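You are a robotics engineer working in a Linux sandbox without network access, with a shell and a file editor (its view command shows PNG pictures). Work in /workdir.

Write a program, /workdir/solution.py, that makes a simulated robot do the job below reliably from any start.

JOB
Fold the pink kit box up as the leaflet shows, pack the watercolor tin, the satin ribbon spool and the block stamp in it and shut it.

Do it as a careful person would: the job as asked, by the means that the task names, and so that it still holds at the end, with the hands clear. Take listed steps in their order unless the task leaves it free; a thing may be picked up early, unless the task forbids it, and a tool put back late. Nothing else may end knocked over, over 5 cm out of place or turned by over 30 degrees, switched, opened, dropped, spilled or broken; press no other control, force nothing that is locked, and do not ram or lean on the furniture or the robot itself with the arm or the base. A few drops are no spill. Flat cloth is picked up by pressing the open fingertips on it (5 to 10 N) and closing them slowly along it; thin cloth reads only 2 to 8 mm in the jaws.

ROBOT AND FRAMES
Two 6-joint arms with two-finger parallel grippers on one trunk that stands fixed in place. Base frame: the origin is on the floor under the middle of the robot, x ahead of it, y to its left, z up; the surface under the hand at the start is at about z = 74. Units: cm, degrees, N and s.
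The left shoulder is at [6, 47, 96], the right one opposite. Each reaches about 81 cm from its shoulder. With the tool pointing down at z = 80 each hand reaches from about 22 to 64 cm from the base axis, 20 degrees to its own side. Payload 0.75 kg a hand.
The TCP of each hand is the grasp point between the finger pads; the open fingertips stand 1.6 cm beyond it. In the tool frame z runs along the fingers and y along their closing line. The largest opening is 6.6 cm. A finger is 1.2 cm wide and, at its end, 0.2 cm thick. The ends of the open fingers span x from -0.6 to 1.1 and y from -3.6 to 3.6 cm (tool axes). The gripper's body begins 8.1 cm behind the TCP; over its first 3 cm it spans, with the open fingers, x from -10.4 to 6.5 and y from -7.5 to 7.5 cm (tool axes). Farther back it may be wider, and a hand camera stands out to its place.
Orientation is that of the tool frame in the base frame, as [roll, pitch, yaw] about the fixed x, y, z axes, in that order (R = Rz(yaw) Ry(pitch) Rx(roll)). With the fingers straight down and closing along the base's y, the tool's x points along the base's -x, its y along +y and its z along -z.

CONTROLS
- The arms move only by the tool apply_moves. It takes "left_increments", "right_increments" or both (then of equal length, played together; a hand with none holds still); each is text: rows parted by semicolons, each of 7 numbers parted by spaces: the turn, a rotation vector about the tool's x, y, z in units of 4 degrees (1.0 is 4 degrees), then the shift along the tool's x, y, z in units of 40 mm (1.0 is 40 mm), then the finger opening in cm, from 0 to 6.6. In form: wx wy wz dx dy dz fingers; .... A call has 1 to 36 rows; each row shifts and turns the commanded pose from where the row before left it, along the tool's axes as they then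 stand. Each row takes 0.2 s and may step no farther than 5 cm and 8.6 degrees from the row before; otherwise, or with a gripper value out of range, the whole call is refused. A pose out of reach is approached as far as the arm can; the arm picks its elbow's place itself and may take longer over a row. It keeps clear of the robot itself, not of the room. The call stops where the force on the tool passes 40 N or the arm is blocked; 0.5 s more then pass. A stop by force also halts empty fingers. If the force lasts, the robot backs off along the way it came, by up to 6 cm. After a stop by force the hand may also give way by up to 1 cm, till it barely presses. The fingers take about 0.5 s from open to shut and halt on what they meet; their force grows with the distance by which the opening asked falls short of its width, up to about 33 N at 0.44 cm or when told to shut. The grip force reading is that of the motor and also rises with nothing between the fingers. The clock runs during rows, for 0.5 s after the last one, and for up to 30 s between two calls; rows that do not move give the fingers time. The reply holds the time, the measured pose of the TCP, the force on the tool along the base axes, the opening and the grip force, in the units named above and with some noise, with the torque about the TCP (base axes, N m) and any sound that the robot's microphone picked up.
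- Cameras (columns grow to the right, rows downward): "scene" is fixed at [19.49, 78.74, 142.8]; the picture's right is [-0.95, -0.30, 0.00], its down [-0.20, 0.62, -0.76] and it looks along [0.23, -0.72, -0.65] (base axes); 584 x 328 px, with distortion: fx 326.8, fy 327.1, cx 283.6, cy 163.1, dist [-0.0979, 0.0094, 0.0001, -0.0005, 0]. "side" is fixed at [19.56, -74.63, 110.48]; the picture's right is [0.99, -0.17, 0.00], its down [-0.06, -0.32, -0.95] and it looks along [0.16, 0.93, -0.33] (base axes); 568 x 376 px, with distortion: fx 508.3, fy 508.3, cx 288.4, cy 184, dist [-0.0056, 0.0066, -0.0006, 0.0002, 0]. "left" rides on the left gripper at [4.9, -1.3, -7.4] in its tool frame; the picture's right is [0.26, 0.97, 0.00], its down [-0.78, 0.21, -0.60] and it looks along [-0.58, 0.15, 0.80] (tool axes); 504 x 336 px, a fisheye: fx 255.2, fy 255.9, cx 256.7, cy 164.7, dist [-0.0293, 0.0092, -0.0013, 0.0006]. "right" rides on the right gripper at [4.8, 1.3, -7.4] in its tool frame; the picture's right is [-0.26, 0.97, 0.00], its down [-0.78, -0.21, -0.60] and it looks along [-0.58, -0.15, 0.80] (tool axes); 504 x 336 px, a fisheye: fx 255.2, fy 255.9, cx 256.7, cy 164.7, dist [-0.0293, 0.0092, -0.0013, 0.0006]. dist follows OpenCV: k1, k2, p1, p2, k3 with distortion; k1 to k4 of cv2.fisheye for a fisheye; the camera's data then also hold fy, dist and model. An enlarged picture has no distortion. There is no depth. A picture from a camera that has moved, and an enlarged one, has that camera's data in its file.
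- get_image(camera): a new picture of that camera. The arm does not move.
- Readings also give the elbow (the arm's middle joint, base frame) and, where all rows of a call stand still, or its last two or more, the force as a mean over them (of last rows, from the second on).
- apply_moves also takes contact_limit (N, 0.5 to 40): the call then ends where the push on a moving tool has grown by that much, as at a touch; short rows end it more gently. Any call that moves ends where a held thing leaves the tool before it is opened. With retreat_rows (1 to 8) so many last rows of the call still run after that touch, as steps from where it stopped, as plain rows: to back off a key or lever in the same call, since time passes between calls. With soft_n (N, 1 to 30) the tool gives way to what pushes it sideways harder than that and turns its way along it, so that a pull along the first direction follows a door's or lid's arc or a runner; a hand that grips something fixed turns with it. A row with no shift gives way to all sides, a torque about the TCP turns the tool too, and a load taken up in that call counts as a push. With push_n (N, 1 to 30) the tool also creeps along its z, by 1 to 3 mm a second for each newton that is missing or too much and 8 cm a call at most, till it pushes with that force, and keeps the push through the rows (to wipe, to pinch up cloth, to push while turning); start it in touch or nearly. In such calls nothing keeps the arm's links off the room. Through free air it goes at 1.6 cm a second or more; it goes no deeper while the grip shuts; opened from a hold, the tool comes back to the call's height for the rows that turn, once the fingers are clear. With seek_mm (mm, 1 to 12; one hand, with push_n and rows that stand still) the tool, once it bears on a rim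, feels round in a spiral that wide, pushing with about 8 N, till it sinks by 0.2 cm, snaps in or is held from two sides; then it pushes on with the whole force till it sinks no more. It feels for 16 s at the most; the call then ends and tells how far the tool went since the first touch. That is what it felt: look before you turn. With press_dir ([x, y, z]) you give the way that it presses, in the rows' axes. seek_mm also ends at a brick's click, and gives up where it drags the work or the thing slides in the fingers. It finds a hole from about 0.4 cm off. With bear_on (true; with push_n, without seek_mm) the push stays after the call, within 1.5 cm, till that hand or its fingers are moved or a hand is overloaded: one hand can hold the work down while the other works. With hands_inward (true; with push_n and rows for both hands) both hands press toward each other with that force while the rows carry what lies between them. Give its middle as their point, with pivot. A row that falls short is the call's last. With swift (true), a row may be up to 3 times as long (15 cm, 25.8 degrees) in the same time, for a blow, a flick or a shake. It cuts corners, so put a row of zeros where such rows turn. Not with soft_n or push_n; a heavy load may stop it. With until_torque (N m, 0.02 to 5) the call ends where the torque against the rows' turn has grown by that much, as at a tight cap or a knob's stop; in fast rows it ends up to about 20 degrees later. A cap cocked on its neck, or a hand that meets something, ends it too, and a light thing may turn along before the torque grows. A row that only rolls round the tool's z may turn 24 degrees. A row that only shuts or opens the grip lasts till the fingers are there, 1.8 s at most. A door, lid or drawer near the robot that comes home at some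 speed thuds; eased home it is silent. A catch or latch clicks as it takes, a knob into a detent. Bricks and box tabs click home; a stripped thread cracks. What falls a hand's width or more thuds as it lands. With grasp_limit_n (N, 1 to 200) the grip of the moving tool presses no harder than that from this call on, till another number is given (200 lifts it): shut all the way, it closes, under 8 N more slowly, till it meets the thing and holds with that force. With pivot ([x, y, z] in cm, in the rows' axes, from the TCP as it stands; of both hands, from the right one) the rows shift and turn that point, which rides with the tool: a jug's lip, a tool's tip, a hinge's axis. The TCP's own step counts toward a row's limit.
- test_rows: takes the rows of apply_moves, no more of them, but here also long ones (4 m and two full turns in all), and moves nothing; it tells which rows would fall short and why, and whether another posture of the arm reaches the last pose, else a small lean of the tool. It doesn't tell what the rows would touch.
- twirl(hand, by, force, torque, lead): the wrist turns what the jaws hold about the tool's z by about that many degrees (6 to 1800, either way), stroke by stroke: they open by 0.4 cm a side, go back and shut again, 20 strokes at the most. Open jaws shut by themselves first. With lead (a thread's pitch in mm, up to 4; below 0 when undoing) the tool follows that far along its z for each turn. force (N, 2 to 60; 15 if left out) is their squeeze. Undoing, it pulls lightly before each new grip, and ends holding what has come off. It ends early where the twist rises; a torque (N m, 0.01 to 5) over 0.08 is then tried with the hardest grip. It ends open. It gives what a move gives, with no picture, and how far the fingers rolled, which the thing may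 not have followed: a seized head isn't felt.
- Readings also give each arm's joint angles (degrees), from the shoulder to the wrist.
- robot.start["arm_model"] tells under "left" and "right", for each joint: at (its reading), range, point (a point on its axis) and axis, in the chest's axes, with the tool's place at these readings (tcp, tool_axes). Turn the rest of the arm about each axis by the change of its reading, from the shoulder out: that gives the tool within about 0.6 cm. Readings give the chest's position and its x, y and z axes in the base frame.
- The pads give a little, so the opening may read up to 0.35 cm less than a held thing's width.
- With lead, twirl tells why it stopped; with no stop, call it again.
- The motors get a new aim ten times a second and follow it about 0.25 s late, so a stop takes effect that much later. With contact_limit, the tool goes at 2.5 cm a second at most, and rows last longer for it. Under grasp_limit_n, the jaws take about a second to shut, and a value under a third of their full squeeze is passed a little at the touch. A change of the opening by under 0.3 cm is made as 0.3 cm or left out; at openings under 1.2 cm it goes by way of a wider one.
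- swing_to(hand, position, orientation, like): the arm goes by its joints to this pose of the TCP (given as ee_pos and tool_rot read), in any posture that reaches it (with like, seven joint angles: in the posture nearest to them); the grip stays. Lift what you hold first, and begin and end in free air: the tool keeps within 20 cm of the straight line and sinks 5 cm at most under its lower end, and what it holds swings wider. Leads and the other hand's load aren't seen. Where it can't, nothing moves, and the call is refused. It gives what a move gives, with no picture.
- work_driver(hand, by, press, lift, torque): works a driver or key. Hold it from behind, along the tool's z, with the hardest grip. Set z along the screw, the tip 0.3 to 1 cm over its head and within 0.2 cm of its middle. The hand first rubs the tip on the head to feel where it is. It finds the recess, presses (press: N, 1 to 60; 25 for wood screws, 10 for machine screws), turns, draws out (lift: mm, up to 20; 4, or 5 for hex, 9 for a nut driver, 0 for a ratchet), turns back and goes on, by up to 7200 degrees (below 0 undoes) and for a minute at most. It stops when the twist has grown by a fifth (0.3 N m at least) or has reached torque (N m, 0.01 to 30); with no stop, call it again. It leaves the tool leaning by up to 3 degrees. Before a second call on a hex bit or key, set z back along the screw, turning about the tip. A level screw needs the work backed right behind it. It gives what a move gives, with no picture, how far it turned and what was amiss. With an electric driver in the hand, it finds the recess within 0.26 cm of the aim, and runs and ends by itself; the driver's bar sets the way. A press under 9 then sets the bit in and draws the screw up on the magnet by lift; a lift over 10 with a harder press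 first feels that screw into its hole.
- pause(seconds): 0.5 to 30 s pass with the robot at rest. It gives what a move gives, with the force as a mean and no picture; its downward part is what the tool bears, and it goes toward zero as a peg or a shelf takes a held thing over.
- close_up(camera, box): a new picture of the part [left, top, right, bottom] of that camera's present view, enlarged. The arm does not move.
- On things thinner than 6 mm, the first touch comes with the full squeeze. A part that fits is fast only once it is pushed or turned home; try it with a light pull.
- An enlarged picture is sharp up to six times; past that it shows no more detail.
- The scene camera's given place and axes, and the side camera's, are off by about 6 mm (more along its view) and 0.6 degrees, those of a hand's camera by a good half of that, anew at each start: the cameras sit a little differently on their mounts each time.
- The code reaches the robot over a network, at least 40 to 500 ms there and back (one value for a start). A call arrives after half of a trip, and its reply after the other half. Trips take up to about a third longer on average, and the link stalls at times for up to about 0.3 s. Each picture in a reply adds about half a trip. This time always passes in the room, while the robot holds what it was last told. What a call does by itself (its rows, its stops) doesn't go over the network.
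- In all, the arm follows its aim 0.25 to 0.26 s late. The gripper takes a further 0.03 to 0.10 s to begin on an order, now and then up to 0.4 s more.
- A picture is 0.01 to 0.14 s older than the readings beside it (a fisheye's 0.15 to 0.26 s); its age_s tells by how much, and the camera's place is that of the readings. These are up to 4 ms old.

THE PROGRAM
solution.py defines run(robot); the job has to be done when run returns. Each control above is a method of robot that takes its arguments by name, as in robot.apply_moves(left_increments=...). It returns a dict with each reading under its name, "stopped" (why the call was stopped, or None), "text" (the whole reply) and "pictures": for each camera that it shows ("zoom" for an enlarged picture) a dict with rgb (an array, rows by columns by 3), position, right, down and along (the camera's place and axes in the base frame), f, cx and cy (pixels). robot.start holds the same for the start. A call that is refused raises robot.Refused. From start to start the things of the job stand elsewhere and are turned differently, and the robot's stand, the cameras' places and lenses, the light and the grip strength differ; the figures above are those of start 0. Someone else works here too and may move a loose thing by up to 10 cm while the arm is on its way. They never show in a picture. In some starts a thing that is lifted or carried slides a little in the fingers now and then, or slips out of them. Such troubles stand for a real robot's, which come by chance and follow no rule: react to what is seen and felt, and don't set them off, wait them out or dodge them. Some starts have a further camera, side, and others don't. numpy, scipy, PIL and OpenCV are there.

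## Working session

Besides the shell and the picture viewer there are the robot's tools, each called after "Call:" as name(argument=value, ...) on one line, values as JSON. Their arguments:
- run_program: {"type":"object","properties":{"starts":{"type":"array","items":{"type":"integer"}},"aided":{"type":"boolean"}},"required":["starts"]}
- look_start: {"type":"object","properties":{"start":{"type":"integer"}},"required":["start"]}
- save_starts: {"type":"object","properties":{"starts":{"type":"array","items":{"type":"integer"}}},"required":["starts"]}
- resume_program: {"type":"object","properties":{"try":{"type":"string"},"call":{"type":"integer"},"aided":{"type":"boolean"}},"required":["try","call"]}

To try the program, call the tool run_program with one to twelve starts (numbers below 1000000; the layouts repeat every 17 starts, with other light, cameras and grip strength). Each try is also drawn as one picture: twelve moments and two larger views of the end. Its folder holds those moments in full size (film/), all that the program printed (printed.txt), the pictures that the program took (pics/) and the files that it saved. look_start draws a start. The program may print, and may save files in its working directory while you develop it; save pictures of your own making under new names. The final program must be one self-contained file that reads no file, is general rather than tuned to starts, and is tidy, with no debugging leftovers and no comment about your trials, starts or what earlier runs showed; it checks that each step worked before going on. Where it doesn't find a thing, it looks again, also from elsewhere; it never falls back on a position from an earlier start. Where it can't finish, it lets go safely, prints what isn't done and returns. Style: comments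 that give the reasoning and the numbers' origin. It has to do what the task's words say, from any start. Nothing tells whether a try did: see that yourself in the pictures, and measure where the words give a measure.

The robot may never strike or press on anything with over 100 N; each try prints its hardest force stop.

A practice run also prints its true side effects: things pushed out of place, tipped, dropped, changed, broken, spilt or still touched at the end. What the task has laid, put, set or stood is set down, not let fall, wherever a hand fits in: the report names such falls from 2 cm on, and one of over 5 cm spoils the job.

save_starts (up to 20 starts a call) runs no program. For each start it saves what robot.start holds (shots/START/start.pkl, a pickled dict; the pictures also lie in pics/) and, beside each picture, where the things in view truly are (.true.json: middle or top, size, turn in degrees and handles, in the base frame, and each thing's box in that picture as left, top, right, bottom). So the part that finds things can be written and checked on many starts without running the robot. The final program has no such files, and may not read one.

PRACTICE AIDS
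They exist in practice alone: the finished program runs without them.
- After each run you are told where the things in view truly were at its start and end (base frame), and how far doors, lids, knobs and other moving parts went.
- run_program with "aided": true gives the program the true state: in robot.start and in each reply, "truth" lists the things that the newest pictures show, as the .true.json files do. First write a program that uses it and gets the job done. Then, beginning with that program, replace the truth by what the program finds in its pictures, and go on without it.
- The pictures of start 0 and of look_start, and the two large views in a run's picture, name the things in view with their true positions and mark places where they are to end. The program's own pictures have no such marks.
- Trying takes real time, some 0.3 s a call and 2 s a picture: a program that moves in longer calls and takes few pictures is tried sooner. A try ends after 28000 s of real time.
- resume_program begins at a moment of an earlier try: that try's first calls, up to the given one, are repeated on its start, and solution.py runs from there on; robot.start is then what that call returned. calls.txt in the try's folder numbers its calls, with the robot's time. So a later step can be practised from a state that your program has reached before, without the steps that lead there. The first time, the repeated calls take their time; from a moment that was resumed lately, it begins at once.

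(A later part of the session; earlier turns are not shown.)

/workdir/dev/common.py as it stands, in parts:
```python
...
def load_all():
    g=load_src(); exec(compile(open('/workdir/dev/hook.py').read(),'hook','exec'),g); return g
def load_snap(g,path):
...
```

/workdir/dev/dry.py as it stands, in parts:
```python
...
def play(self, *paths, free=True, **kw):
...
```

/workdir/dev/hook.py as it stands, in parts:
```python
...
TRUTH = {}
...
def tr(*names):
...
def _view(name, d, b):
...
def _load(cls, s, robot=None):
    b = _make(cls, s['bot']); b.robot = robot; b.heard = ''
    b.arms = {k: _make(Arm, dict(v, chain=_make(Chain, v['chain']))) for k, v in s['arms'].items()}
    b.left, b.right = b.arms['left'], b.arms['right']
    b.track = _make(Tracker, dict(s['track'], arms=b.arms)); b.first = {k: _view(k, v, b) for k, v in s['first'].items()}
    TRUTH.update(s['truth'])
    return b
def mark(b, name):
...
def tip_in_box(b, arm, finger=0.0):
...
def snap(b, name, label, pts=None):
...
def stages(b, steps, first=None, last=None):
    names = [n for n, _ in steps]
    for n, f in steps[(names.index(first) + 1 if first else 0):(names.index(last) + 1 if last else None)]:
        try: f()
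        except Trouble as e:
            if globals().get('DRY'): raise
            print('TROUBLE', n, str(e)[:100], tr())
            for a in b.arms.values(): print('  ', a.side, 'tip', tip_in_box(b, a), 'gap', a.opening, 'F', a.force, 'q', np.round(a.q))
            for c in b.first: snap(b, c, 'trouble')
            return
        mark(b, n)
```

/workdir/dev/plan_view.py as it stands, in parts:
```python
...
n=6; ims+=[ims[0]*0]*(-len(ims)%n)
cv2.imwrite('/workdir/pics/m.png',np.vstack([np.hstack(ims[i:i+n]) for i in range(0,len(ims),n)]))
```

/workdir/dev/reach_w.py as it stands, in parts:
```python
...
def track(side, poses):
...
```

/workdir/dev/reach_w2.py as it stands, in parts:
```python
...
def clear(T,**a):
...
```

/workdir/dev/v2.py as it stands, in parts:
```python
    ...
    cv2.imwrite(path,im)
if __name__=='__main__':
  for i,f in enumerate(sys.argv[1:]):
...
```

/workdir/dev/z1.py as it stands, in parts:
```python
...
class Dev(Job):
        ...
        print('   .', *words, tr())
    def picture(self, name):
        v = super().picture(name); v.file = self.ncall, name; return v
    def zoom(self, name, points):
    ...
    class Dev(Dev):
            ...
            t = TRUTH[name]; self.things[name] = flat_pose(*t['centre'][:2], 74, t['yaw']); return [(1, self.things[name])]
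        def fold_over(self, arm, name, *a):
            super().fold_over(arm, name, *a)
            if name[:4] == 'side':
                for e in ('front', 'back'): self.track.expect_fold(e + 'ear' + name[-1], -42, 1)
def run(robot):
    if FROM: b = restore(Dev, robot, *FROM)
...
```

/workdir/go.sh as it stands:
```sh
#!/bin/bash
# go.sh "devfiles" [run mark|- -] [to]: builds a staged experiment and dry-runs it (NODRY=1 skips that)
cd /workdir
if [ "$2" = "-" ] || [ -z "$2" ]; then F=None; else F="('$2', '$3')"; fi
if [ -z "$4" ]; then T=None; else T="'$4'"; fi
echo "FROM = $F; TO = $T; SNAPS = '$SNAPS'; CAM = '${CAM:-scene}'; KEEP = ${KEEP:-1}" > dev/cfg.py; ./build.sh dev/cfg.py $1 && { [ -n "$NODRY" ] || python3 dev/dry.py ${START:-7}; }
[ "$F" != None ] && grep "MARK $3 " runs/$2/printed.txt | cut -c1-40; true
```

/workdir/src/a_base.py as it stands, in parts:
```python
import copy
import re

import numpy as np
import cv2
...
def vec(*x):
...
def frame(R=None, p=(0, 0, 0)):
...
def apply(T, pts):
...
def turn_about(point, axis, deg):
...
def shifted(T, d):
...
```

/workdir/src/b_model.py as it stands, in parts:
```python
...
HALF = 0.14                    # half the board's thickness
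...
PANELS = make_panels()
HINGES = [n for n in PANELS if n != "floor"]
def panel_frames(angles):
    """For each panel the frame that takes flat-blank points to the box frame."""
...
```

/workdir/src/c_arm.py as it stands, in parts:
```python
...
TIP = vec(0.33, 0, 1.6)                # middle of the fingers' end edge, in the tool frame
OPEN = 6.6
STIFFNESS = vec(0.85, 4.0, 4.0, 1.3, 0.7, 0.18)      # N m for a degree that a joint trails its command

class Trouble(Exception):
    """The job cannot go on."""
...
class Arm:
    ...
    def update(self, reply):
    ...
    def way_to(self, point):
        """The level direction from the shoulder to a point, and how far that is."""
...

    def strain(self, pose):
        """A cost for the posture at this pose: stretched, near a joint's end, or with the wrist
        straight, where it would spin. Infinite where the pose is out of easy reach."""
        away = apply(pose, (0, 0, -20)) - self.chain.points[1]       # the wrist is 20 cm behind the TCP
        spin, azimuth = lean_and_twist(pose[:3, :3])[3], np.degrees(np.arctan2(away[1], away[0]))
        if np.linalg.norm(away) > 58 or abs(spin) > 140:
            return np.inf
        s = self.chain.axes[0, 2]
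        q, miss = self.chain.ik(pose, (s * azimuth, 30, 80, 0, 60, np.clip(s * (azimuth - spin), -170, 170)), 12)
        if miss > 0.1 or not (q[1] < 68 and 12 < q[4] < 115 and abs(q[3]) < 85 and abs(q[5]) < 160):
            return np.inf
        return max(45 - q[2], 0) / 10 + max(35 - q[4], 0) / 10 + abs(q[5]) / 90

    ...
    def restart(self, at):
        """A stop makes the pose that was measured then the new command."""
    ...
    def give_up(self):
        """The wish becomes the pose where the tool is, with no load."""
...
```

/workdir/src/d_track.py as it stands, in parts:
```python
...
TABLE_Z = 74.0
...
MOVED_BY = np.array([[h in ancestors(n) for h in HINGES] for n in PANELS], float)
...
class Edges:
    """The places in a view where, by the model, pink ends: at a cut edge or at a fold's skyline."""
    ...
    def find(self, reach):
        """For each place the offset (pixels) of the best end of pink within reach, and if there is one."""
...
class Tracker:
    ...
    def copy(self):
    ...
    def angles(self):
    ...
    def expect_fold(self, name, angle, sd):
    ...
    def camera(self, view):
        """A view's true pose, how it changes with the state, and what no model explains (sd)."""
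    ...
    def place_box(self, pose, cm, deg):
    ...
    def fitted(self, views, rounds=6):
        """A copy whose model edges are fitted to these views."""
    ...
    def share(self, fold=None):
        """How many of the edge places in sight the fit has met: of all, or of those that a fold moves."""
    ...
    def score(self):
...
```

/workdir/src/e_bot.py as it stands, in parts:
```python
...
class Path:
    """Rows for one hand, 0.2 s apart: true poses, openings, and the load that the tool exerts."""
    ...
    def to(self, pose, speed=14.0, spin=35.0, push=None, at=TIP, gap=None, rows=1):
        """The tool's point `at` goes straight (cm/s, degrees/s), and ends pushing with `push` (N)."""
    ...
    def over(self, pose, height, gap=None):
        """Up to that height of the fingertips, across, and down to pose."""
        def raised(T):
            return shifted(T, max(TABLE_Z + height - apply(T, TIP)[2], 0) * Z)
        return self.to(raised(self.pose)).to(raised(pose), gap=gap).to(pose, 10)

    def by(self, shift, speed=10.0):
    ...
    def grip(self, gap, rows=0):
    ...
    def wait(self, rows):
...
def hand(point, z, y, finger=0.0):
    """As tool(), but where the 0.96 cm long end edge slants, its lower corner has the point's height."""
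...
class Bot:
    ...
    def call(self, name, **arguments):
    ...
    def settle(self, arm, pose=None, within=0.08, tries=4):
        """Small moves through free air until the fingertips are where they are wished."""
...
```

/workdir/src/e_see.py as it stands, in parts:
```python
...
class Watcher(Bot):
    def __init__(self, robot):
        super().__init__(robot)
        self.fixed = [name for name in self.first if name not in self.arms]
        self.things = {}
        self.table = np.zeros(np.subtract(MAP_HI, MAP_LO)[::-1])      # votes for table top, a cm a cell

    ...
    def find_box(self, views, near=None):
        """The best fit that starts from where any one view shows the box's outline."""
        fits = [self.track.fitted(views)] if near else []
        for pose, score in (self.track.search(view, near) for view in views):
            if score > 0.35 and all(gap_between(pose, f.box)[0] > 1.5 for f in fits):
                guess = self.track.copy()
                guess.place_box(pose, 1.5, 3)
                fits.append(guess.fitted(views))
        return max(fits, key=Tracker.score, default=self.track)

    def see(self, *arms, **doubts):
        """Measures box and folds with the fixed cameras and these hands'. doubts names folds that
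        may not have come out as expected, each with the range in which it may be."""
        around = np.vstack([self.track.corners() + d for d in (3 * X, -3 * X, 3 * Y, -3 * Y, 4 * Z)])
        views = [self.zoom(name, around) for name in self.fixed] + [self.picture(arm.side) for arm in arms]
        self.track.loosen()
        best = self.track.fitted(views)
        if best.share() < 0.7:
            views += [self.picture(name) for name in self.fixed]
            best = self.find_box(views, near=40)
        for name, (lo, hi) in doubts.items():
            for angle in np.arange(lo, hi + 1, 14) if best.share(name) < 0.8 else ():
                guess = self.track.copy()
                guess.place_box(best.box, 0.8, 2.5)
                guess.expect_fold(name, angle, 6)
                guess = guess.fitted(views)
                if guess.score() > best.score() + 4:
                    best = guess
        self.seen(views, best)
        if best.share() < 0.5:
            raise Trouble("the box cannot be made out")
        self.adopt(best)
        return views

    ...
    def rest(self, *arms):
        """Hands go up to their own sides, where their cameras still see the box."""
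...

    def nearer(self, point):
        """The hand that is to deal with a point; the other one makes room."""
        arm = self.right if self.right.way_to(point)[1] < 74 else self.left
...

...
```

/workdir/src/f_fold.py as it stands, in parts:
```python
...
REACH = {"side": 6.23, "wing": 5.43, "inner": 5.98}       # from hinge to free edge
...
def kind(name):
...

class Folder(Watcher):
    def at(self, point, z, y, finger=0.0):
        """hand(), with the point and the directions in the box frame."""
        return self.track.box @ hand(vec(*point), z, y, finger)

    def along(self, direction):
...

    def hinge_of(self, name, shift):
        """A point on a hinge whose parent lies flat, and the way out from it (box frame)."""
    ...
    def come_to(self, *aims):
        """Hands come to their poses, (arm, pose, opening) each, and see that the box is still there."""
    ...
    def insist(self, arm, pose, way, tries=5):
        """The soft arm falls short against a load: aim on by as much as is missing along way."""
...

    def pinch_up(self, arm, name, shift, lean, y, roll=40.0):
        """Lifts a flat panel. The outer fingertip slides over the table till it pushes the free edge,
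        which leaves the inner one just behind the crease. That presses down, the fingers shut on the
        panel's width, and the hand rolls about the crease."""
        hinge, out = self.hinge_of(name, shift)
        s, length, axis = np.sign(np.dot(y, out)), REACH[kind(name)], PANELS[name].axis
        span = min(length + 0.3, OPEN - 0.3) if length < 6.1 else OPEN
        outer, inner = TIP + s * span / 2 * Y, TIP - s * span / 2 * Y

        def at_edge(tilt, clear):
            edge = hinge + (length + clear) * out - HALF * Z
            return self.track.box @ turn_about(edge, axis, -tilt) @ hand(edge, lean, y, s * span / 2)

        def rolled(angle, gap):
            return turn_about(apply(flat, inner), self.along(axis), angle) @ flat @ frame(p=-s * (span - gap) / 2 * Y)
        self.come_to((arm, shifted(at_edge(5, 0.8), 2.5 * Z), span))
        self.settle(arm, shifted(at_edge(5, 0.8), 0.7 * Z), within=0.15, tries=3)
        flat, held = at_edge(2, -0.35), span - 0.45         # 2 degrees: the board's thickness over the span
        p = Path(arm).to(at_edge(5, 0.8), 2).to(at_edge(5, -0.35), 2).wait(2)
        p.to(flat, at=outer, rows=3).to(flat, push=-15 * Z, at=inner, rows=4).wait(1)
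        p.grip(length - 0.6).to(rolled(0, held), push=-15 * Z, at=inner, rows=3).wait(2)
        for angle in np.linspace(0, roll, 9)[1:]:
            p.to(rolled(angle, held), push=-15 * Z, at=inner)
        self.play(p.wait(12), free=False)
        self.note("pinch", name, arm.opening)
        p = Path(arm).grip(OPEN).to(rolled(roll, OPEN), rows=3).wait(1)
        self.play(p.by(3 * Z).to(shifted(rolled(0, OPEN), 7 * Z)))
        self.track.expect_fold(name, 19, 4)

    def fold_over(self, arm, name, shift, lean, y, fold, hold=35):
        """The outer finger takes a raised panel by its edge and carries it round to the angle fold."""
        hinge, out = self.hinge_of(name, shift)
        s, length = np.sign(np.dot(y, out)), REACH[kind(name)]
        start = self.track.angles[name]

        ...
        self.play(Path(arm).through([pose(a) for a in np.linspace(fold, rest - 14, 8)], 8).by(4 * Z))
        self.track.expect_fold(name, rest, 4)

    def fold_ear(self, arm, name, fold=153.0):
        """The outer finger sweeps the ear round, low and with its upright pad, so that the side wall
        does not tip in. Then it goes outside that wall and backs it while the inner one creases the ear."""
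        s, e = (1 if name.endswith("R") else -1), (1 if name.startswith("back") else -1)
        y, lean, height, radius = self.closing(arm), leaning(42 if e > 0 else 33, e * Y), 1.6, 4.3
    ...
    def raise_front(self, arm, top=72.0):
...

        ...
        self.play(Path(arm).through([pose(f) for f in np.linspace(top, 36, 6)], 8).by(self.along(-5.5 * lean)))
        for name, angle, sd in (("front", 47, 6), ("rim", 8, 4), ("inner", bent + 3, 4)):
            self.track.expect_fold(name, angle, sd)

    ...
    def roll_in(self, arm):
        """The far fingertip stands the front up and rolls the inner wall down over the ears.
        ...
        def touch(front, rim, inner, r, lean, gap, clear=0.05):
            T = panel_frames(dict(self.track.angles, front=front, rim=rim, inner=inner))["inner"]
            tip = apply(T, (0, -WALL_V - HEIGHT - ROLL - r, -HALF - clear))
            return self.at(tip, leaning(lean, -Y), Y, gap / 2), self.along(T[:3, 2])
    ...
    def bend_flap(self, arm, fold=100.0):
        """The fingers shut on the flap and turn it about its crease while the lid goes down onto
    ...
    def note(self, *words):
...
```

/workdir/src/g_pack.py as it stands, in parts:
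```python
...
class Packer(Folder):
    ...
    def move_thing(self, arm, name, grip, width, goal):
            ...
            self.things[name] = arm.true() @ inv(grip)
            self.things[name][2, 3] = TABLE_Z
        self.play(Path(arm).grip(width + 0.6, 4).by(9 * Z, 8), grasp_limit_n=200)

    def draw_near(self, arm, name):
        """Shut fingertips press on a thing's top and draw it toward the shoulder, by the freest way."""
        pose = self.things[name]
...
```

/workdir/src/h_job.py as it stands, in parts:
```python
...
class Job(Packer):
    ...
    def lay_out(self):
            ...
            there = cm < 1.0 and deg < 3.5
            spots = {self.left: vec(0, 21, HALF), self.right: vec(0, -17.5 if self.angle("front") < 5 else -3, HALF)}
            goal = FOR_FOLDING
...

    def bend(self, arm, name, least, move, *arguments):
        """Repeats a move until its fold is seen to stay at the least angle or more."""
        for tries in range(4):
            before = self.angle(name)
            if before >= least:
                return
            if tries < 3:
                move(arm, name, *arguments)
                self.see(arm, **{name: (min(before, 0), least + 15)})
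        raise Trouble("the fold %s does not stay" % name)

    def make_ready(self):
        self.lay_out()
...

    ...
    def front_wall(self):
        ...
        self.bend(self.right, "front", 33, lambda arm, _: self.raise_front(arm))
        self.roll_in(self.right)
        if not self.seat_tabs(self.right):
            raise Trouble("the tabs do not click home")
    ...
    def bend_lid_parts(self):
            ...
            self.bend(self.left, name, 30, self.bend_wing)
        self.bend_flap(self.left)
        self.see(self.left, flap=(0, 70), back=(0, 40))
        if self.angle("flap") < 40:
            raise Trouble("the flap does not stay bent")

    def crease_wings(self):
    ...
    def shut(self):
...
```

```bash
cd /workdir
python3 - <<'EOF'
import re
p='src/f_fold.py'; s=open(p).read()
a=s.index("    def pinch_up("); b=s.index("    def fold_over(")
s=s[:a]+'''    def pinch_up(self, arm, name, shift, lean, y, roll=40.0):
        """Lifts a flat panel. The outer fingertip slides over the table till it pushes the free edge,
        which leaves the inner one just behind the crease. That presses down, the fingers take the
        panel by its width, and the hand rolls about the crease. The grip is light: a pad that is
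        squeezed in by as much as the board is thick jumps over the edge."""
        hinge, out = self.hinge_of(name, shift)
        s, length, axis = np.sign(np.dot(y, out)), REACH[kind(name)], PANELS[name].axis
        span = min(length + 0.37, OPEN)
        outer, inner = TIP + s * span / 2 * Y, TIP - s * span / 2 * Y

        def at_edge(tilt, clear):
            edge = hinge + (length + clear) * out - HALF * Z
            return self.track.box @ turn_about(edge, axis, -tilt) @ hand(edge, lean, y, s * span / 2)

        def rolled(angle, gap=span - 0.1):
            return turn_about(apply(flat, inner), self.along(axis), angle) @ flat @ frame(p=-s * (span - gap) / 2 * Y)
        self.come_to((arm, shifted(at_edge(7, 0.8), 2.5 * Z), span))
        self.settle(arm, shifted(at_edge(7, 0.8), 0.7 * Z), within=0.15, tries=3)
        self.play(Path(arm).to(at_edge(7, 0.8), 2).to(at_edge(7, -0.35), 2).wait(2), free=False)
        self.insist(arm, arm.wish, -self.along(out))
        # Both tips bear at 2.3 degrees: the board's thickness over the span.
        flat = shifted(at_edge(2.3, -0.55), (arm.wish - at_edge(7, -0.35))[:3, 3])
        self.play(Path(arm).to(flat, at=outer, rows=3).to(flat, push=-16 * Z, at=inner, rows=4).wait(1), free=False)
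        p = Path(arm).grip(length - 0.8).to(rolled(0), push=-16 * Z, at=inner, rows=3).wait(3)
        for angle in np.linspace(0, roll, 9)[1:]:
            p.to(rolled(angle), push=-16 * Z, at=inner)
        self.play(p.wait(12), free=False, grasp_limit_n=(7, 5, 9)[self.tries % 3])
        self.note("pinch", name, arm.opening)
        p = Path(arm).grip(OPEN).to(rolled(roll, OPEN), rows=3).wait(1)
        self.play(p.by(3 * Z).to(shifted(rolled(0, OPEN), 7 * Z)), grasp_limit_n=200)
        self.track.expect_fold(name, 17, 3)

'''+s[b:]
s=s.replace('''        self.track.expect_fold(name, rest, 4)

    def fold_ear''','''        self.track.expect_fold(name, rest, 4)
        if kind(name) == "side":        # its ears have met the flat walls on the way, which bent them back
            for end in ("front", "back"):
                self.track.expect_fold(end + "ear" + name[-1], -42, 5)

    def fold_ear''')
s=s.replace('''(("front", 47, 6), ("rim", 8, 4), ("inner", bent + 3, 4))''','''(("front", 42, 4), ("rim", 2, 1), ("inner", bent + 2, 2))''')
s=s.replace('''class Folder(Watcher):
''','''class Folder(Watcher):
    tries = 0       # how often the present fold has been tried

''')
open(p,'w').write(s)
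p='src/e_see.py'; s=open(p).read()
s=s.replace("for angle in np.arange(lo, hi + 1, 14) if best.share(name) < 0.8 else ():","for angle in np.arange(lo, hi + 1, 14):")
s=s.replace("guess = self.track.copy()\n                guess.place_box(best.box, 0.8, 2.5)\n                guess.expect_fold(name, angle, 6)\n                guess = guess.fitted(views)\n                if guess.score() > best.score() + 4:\n                    best = guess",
"guess = prior.copy()\n                guess.place_box(best.box, 0.8, 2.5)\n                guess.expect_fold(name, angle, 6)\n                guess = guess.fitted(views)\n                if guess.score() > best.score() + 4:\n                    best = guess\n            prior.expect_fold(name, best.angles[name], 5)")
s=s.replace("        for name, (lo, hi) in doubts.items():","        prior = self.track.copy()\n        for name, (lo, hi) in doubts.items():")
open(p,'w').write(s)
EOF
cat > dev/v3.py <<'EOF'
"""Replays a saved see(): file, then fold=angle priors, then ?fold for a scan of that fold."""
from common import *
import time
g=load_all(); globals().update({k:v for k,v in g.items() if not k.startswith('__')})
def load_see(f):
    vs,d=pickle.load(open(f,'rb')); TRUTH.clear(); b=_load(Packer,d)
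    return [_view(v['name'],v,b) for v in vs],b
def draw(views,t,path):
    ims=[]
    for v in views:
        im=v.rgb[...,::-1].copy(); k=760/im.shape[1]; im=cv2.resize(im,None,fx=k,fy=k,interpolation=cv2.INTER_CUBIC)
        e=Edges(v,t.camera(v)[0],t.box,t.angles); d,f=e.find(1+3*e.sd)
        for p,ok in zip(e.px,f): cv2.circle(im,tuple(np.round(((p+0.5)*k-0.5)*4).astype(int)),6,(0,200,0) if ok else (255,0,0),-1,shift=2)
        ims.append(cv2.copyMakeBorder(im,0,max(560-im.shape[0],0),0,0,0)[:560,:760])
    ims+=[0*ims[0]]*(len(ims)%2)
    cv2.imwrite(path,np.vstack([np.hstack(ims[i:i+2]) for i in range(0,len(ims),2)]))
if __name__=='__main__':
    views,b=load_see(sys.argv[1]); print([ (v.name,v.w,v.h) for v in views]); print('true',' '.join('%s=%.0f%s'%(n,TRUTH[n]['now'],'?'*('old' in TRUTH[n])) for n in HINGES if n in TRUTH))
    for a in sys.argv[2:]:
        if '=' in a: n,v=a.split('='); b.track.expect_fold(n,float(v),5)
    t0=time.time(); best=b.track.fitted(views); print('fit %.2fs share %.2f score %.0f'%(time.time()-t0,best.share(),best.score()),' '.join('%s=%.0f'%x for x in best.angles.items()))
    for a in sys.argv[2:]:
        if a[0]=='?':
            n=a[1:]; out=[]
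            for angle in range(-49,106,14):
                t=b.track.copy(); t.place_box(best.box,0.8,2.5); t.expect_fold(n,angle,6); t=t.fitted(views)
                m=t.met[MOVED_BY[t.panel,HINGES.index(n)]>0]; out.append('%d>%.0f:%.0f(%d/%d)'%(angle,t.angles[n],t.score(),m.sum(),len(m)))
            print(n,' '.join(out))
    draw(views,best,'/workdir/pics/m.png')
EOF
cd dev && python3 v3.py ../runs/056_start29/s/180_see.pk frontearL=-42 backearL=-42 backearR=-42 '?frontearR'; python3 v3.py ../runs/056_start29/s/189_see.pk frontearR=-42 backearL=-42 backearR=-42 '?frontearL'
```

```text
[('scene', 584, 327), ('side', 568, 377), ('right', 504, 336), ('scene', 584, 328), ('side', 568, 376)]
true sideL=94 frontearL=-42 backearL=-42 sideR=83 frontearR=-40 backearR=-39 front=0 rim=-1 inner=13 back=0 lid=-0 wingL=0? wingR=0? flap=0?
fit 0.25s share 0.84 score 716 sideL=95 frontearL=-42 backearL=-41 sideR=83 frontearR=90 backearR=-39 front=0 rim=-0 inner=12 back=-0 lid=0 wingL=-0 wingR=0 flap=0
frontearR -49>-40:857(87/88) -35>-40:858(87/88) -21>-40:859(87/88) -7>-39:860(87/88) 7>10:720(5/60) 21>16:720(4/62) 35>47:701(1/92) 49>44:717(2/82) 63>63:694(0/90) 77>77:692(0/82) 91>91:717(0/44) 105>105:725(0/34)
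[('scene', 584, 327), ('side', 568, 377), ('right', 504, 336), ('scene', 584, 328), ('side', 568, 376)]
true sideL=83 frontearL=-39 backearL=-36 sideR=83 frontearR=-40? backearR=-39 front=0 rim=-1 inner=14 back=0 lid=-0 wingL=0? wingR=0 flap=0?
fit 0.26s share 0.92 score 975 sideL=84 frontearL=90 backearL=-36 sideR=83 frontearR=-41 backearR=-38 front=-0 rim=-0 inner=12 back=-0 lid=0 wingL=-0 wingR=0 flap=0
frontearL -49>-39:1073(65/66) -35>-39:1073(65/66) -21>-39:1075(65/66) -7>-13:969(2/50) 7>-1:966(6/58) 21>35:968(4/64) 35>35:975(4/56) 49>36:978(4/49) 63>36:976(4/50) 77>77:976(0/35) 91>91:977(0/31) 105>105:979(0/27)
```

View /workdir/pics/m.png

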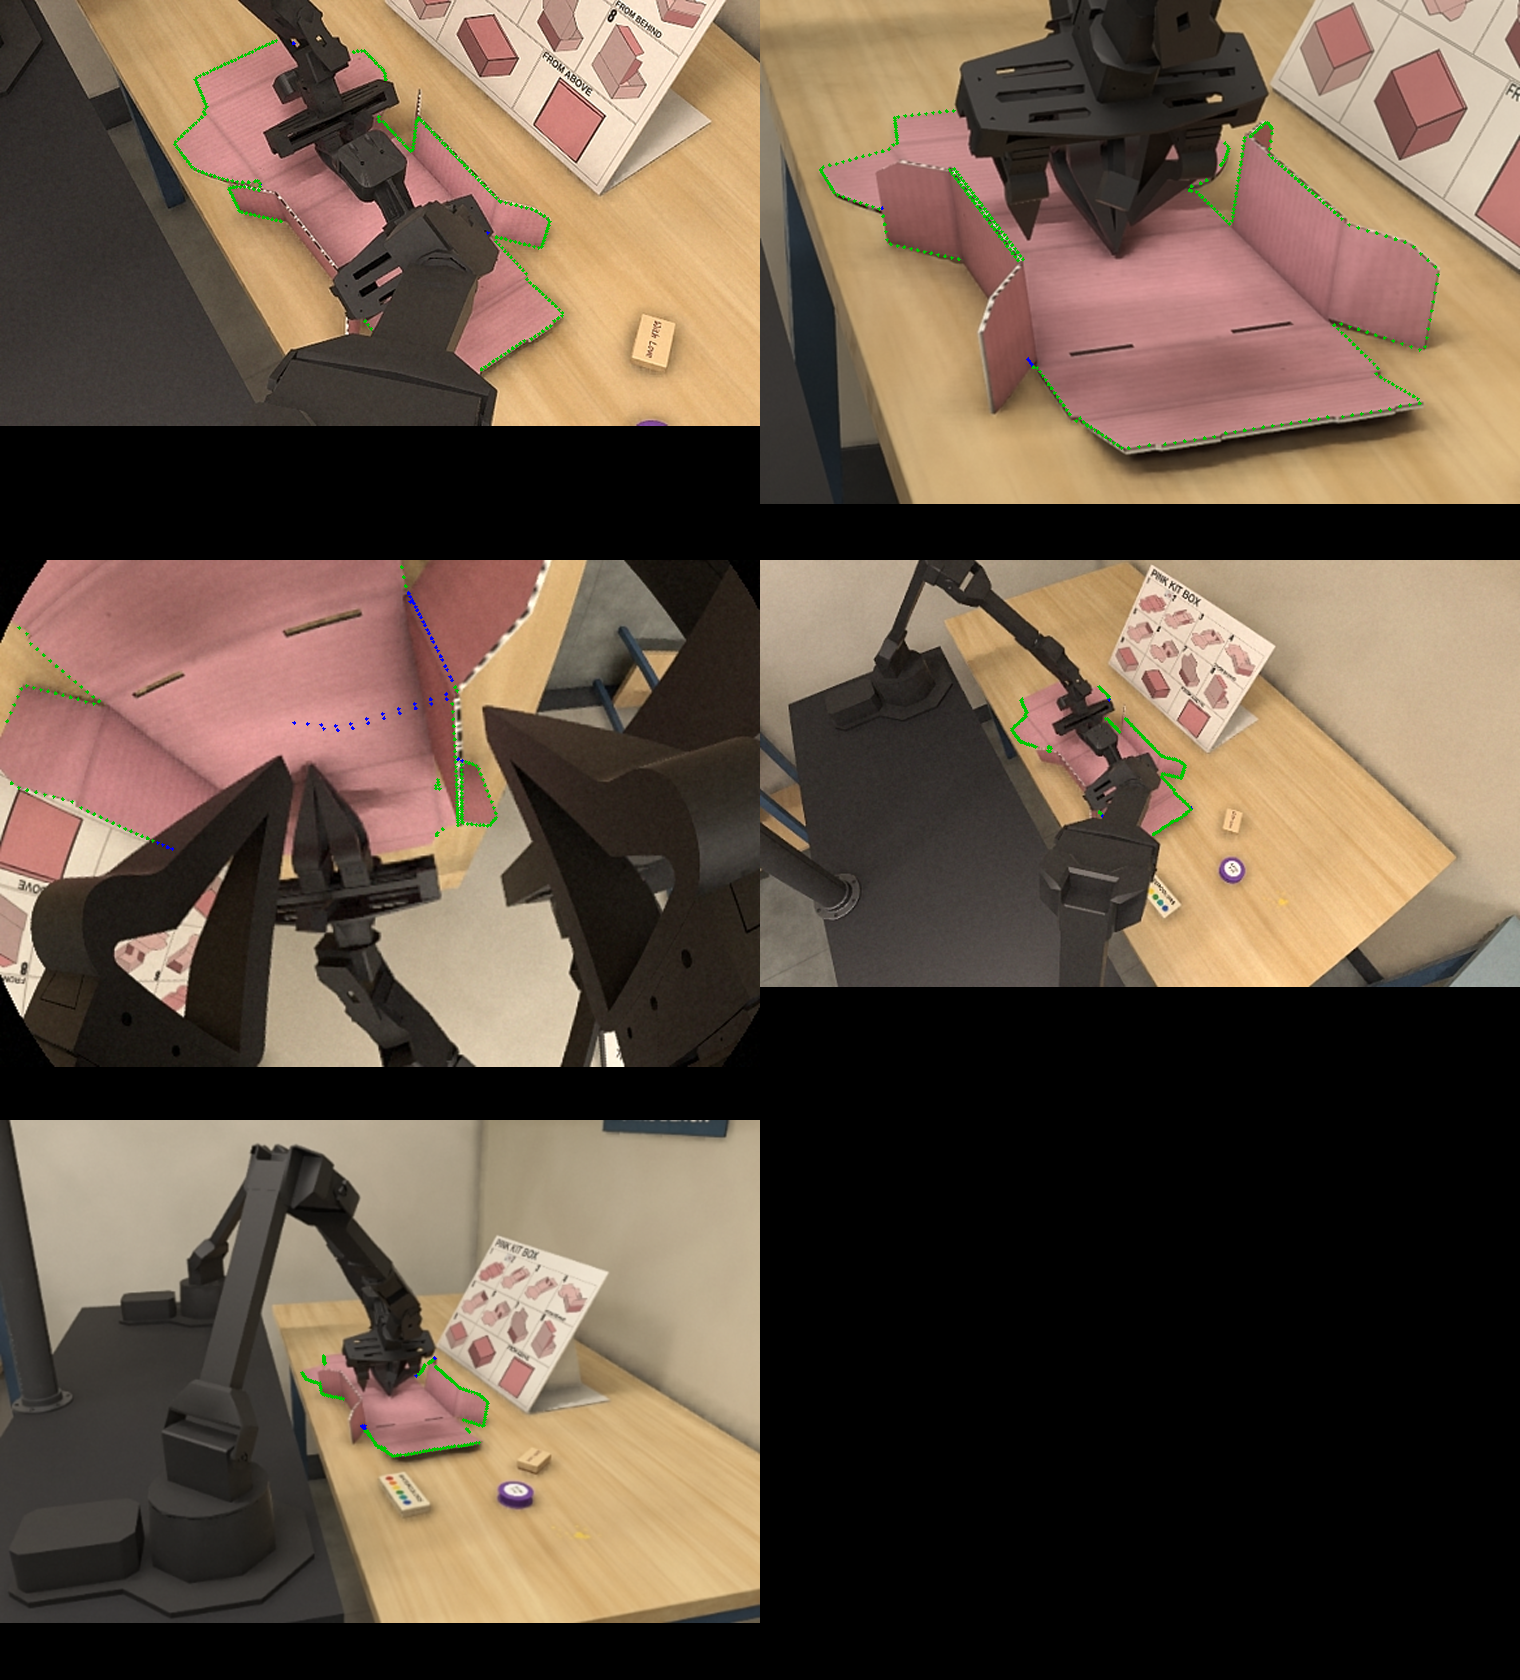

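```bash
cd /workdir && python3 - <<'EOF'
p='src/a_base.py'; s=open(p).read()
s=s.replace("import copy\nimport re\n","import copy\nimport re\nfrom collections import Counter\n"); open(p,'w').write(s)
p='src/f_fold.py'; s=open(p).read()
s=s.replace('''    tries = 0       # how often the present fold has been tried
''','''    def __init__(self, robot):
        super().__init__(robot)
        self.tries = Counter()      # how often each fold has been tried
''').replace("[self.tries % 3]","[self.tries[name] % 3]")
s=s.replace('''            T = panel_frames(dict(self.track.angles, front=front, rim=rim, inner=inner))["inner"]
''','''            T = panel_frames(dict(a, front=front, rim=max(rim, a["rim"]), inner=max(inner, a["inner"])))["inner"]
''')
open(p,'w').write(s)

p='src/e_bot.py'; s=open(p).read()
s=s.replace('''        def raised(T):
            return shifted(T, max(TABLE_Z + height - apply(T, TIP)[2], 0) * Z)
''','''        def raised(T):
            return self.arm.in_reach(shifted(T, max(TABLE_Z + height - apply(T, TIP)[2], 0) * Z))
''')
open(p,'w').write(s)
p='src/c_arm.py'; s=open(p).read()
s=s.replace('''    def strain(self, pose):''','''    def in_reach(self, pose):
        """The pose, drawn level toward the shoulder as far as it is beyond the arm's length."""
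        wrist = apply(pose, WRIST)
        way, far = self.way_to(wrist)
        most = np.sqrt(max(ARM_LENGTH ** 2 - (wrist[2] - self.chain.points[1, 2]) ** 2, 0))
        return shifted(pose, min(most - far, 0) * way)

    def strain(self, pose):''')
s=s.replace('''away = apply(pose, (0, 0, -20)) - self.chain.points[1]       # the wrist is 20 cm behind the TCP''','''away = apply(pose, WRIST) - self.chain.points[1]''')
s=s.replace("np.linalg.norm(away) > 58 or","np.linalg.norm(away) > ARM_LENGTH or")
s=s.replace("OPEN = 6.6\n","WRIST = vec(0, 0, -20)                 # where the last three joints meet, in the tool frame\nARM_LENGTH = 58.0                      # shoulder to wrist, with the elbow still a little bent\nOPEN = 6.6\n")
open(p,'w').write(s)

p='src/e_see.py'; s=open(p).read()
s=s.replace('''    def nearer(self, point):''','''    def withdraw(self):
        """Both hands let go of what they touch, back away along their fingers and go to rest."""
        for arm in self.arms.values():
            arm.give_up()
            p = Path(arm).grip(min(arm.opening + 1.5, OPEN), 3)
            try:
                self.play(p.to(arm.in_reach(p.pose @ frame(p=-7 * Z)), 6), grasp_limit_n=200)
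            except Trouble as why:
                print("Backing away:", why)
        for arm in sorted(self.arms.values(), key=lambda arm: -arm.wish[2, 3]):
            try:
                self.rest(arm)
            except Trouble:
                self.swing_home(arm)

    def swing_home(self, arm):
        """Where no straight way leads out of a posture, the arm goes back to its first one."""
        start = self.robot.start
        self.call("swing_to", hand=arm.side, position=start[arm.side + "_ee_pos"],
                  orientation=start[arm.side + "_tool_rot"], like=start[arm.side + "_joint angles"])
        arm.restart(arm.read)
        arm.give_up()

    def nearer(self, point):''')
open(p,'w').write(s)

p='src/g_pack.py'; s=open(p).read()
s=s.replace('''            self.things[name][2, 3] = TABLE_Z
''','''            self.things[name][2, 3] = TABLE_Z
        except Trouble as why:
            print("The %s is put back: %s" % (name, why))
            self.play(Path(arm).over(shifted(start, 0.5 * Z), 8).to(start, 2).wait(1), free=False)
''')
open(p,'w').write(s)

p='src/h_job.py'; s=open(p).read()
a=s.index("    def bend(self"); b=s.index("    def make_ready")
s=s[:a]+'''    def bend(self, arm, name, least, move, *arguments):
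        """Makes a move, and once more if need be, till its fold is seen to stay at the least angle."""
        for _ in range(2):
            before = self.angle(name)
            if before < least:
                move(arm, name, *arguments)
                self.tries[name] += 1
                self.see(arm, **{name: (min(before, 0) - 7, least + 15)})
        if self.angle(name) < least:
            raise Trouble("the fold %s does not stay" % name)

'''+s[b:]
s=s.replace('''vec(0, -17.5 if self.angle("front") < 5 else -3, HALF)}''','''vec(0, v, HALF)}''')
s=s.replace('''            spots = {self.left: vec(0, 21, HALF)''','''            v = -3 if self.angle("front") > 5 else -12 if self.angle("inner") > 5 else -17.5     # on what is still flat
            spots = {self.left: vec(0, 21, HALF)''')
s=s.rstrip()+'''

    def attempt(self, step):
        """After a mishap the hands clear away, the box is measured anew, and the step goes on
        from what is seen to be done."""
        for tries in range(4):
            try:
                if tries:
                    self.take_stock()
                step()
                return True
            except (Trouble, self.robot.Refused) as why:
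                print("Trouble:", why)
            self.withdraw()
        return False

    def take_stock(self):
        """Any fold that has been begun, or that of a move cut short, may be other than expected."""
        if self.things:
            self.see(self.left, self.right, **{name: (-49, 105) for name in HINGES if name in self.tries})


def run(robot):
    job = Job(robot)
    steps = job.steps()
    while steps and job.attempt(steps[0][1]):
        steps.pop(0)
    print("Not done: " + "; ".join(what for what, _ in steps) if steps else "The box is packed and shut.")
'''
s=s.replace('''                move(arm, name, *arguments)
                self.tries[name] += 1
''','''                self.tries[name] += 1
                move(arm, name, *arguments)
''')
s=s.replace('''        self.roll_in(self.right)
''','''        self.tries.update(("rim", "inner"))
        self.roll_in(self.right)
''').replace('''        self.bend_flap(self.left)
        self.see(self.left, flap=(0, 70), back=(0, 40))
        if self.angle("flap") < 40:
            raise Trouble("the flap does not stay bent")
''','''        self.bend(self.left, "flap", 40, lambda arm, _: self.bend_flap(arm))
''')
open(p,'w').write(s)
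p='src/f_fold.py'; s=open(p).read()
s=s.replace("grasp_limit_n=(7, 5, 9)[self.tries[name] % 3]","grasp_limit_n=(9, 7, 5)[self.tries[name] % 3]")
open(p,'w').write(s)

p='dev/hook.py'; s=open(p).read()
a=s.index("        try: f()\n"); b=s.index("        mark(b, n)")
s=s[:a]+'''        if globals().get('DRY'): f()
        elif not b.attempt(f): return print('GAVE UP', n, tr())
'''+s[b:]
s=s.replace("b.heard = ''\n","b.heard = ''; b.__dict__.setdefault('tries', Counter())\n")
open(p,'w').write(s)
p='dev/z1.py'; s=open(p).read()
s=s.replace("    def picture(self, name):\n        v = super()","""    def withdraw(self):
        print('   TROUBLE at call', self.ncall, tr())
        for a in self.arms.values(): print('  ', a.side, 'tip', tip_in_box(self, a), 'gap', a.opening, 'F', a.force, 'q', np.round(a.q))
        for c in self.first: snap(self, c, 'trouble')
        super().withdraw()
    def picture(self, name):
        v = super()""",1)
s=s.replace("        def fold_over(self, arm, name, *a):\n            super().fold_over(arm, name, *a)\n            if name[:4] == 'side':\n                for e in ('front', 'back'): self.track.expect_fold(e + 'ear' + name[-1], -42, 1)\n","")
open(p,'w').write(s)
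EOF
./go.sh dev/z1.py - -
```

```text
  !! bend:1792/pinch_up:1289 step -22.4 left row 13/26 q [ 46.  41.  95. -64.  20.  11.]
  !! bend:1792/pinch_up:1292 step -25.7 left row 6/12 q [ 44.  37.  91. -30.  26. -24.]
  !! bend:1792/pinch_up:1281 platform 2.0 left row 1/7 q [ 61.  31. 108.  -5.  32. -24.]
  !! bend:1792/fold_ear:1349 hands 3.0 row 53/74
dry ok: 154 moves, 648 s
```

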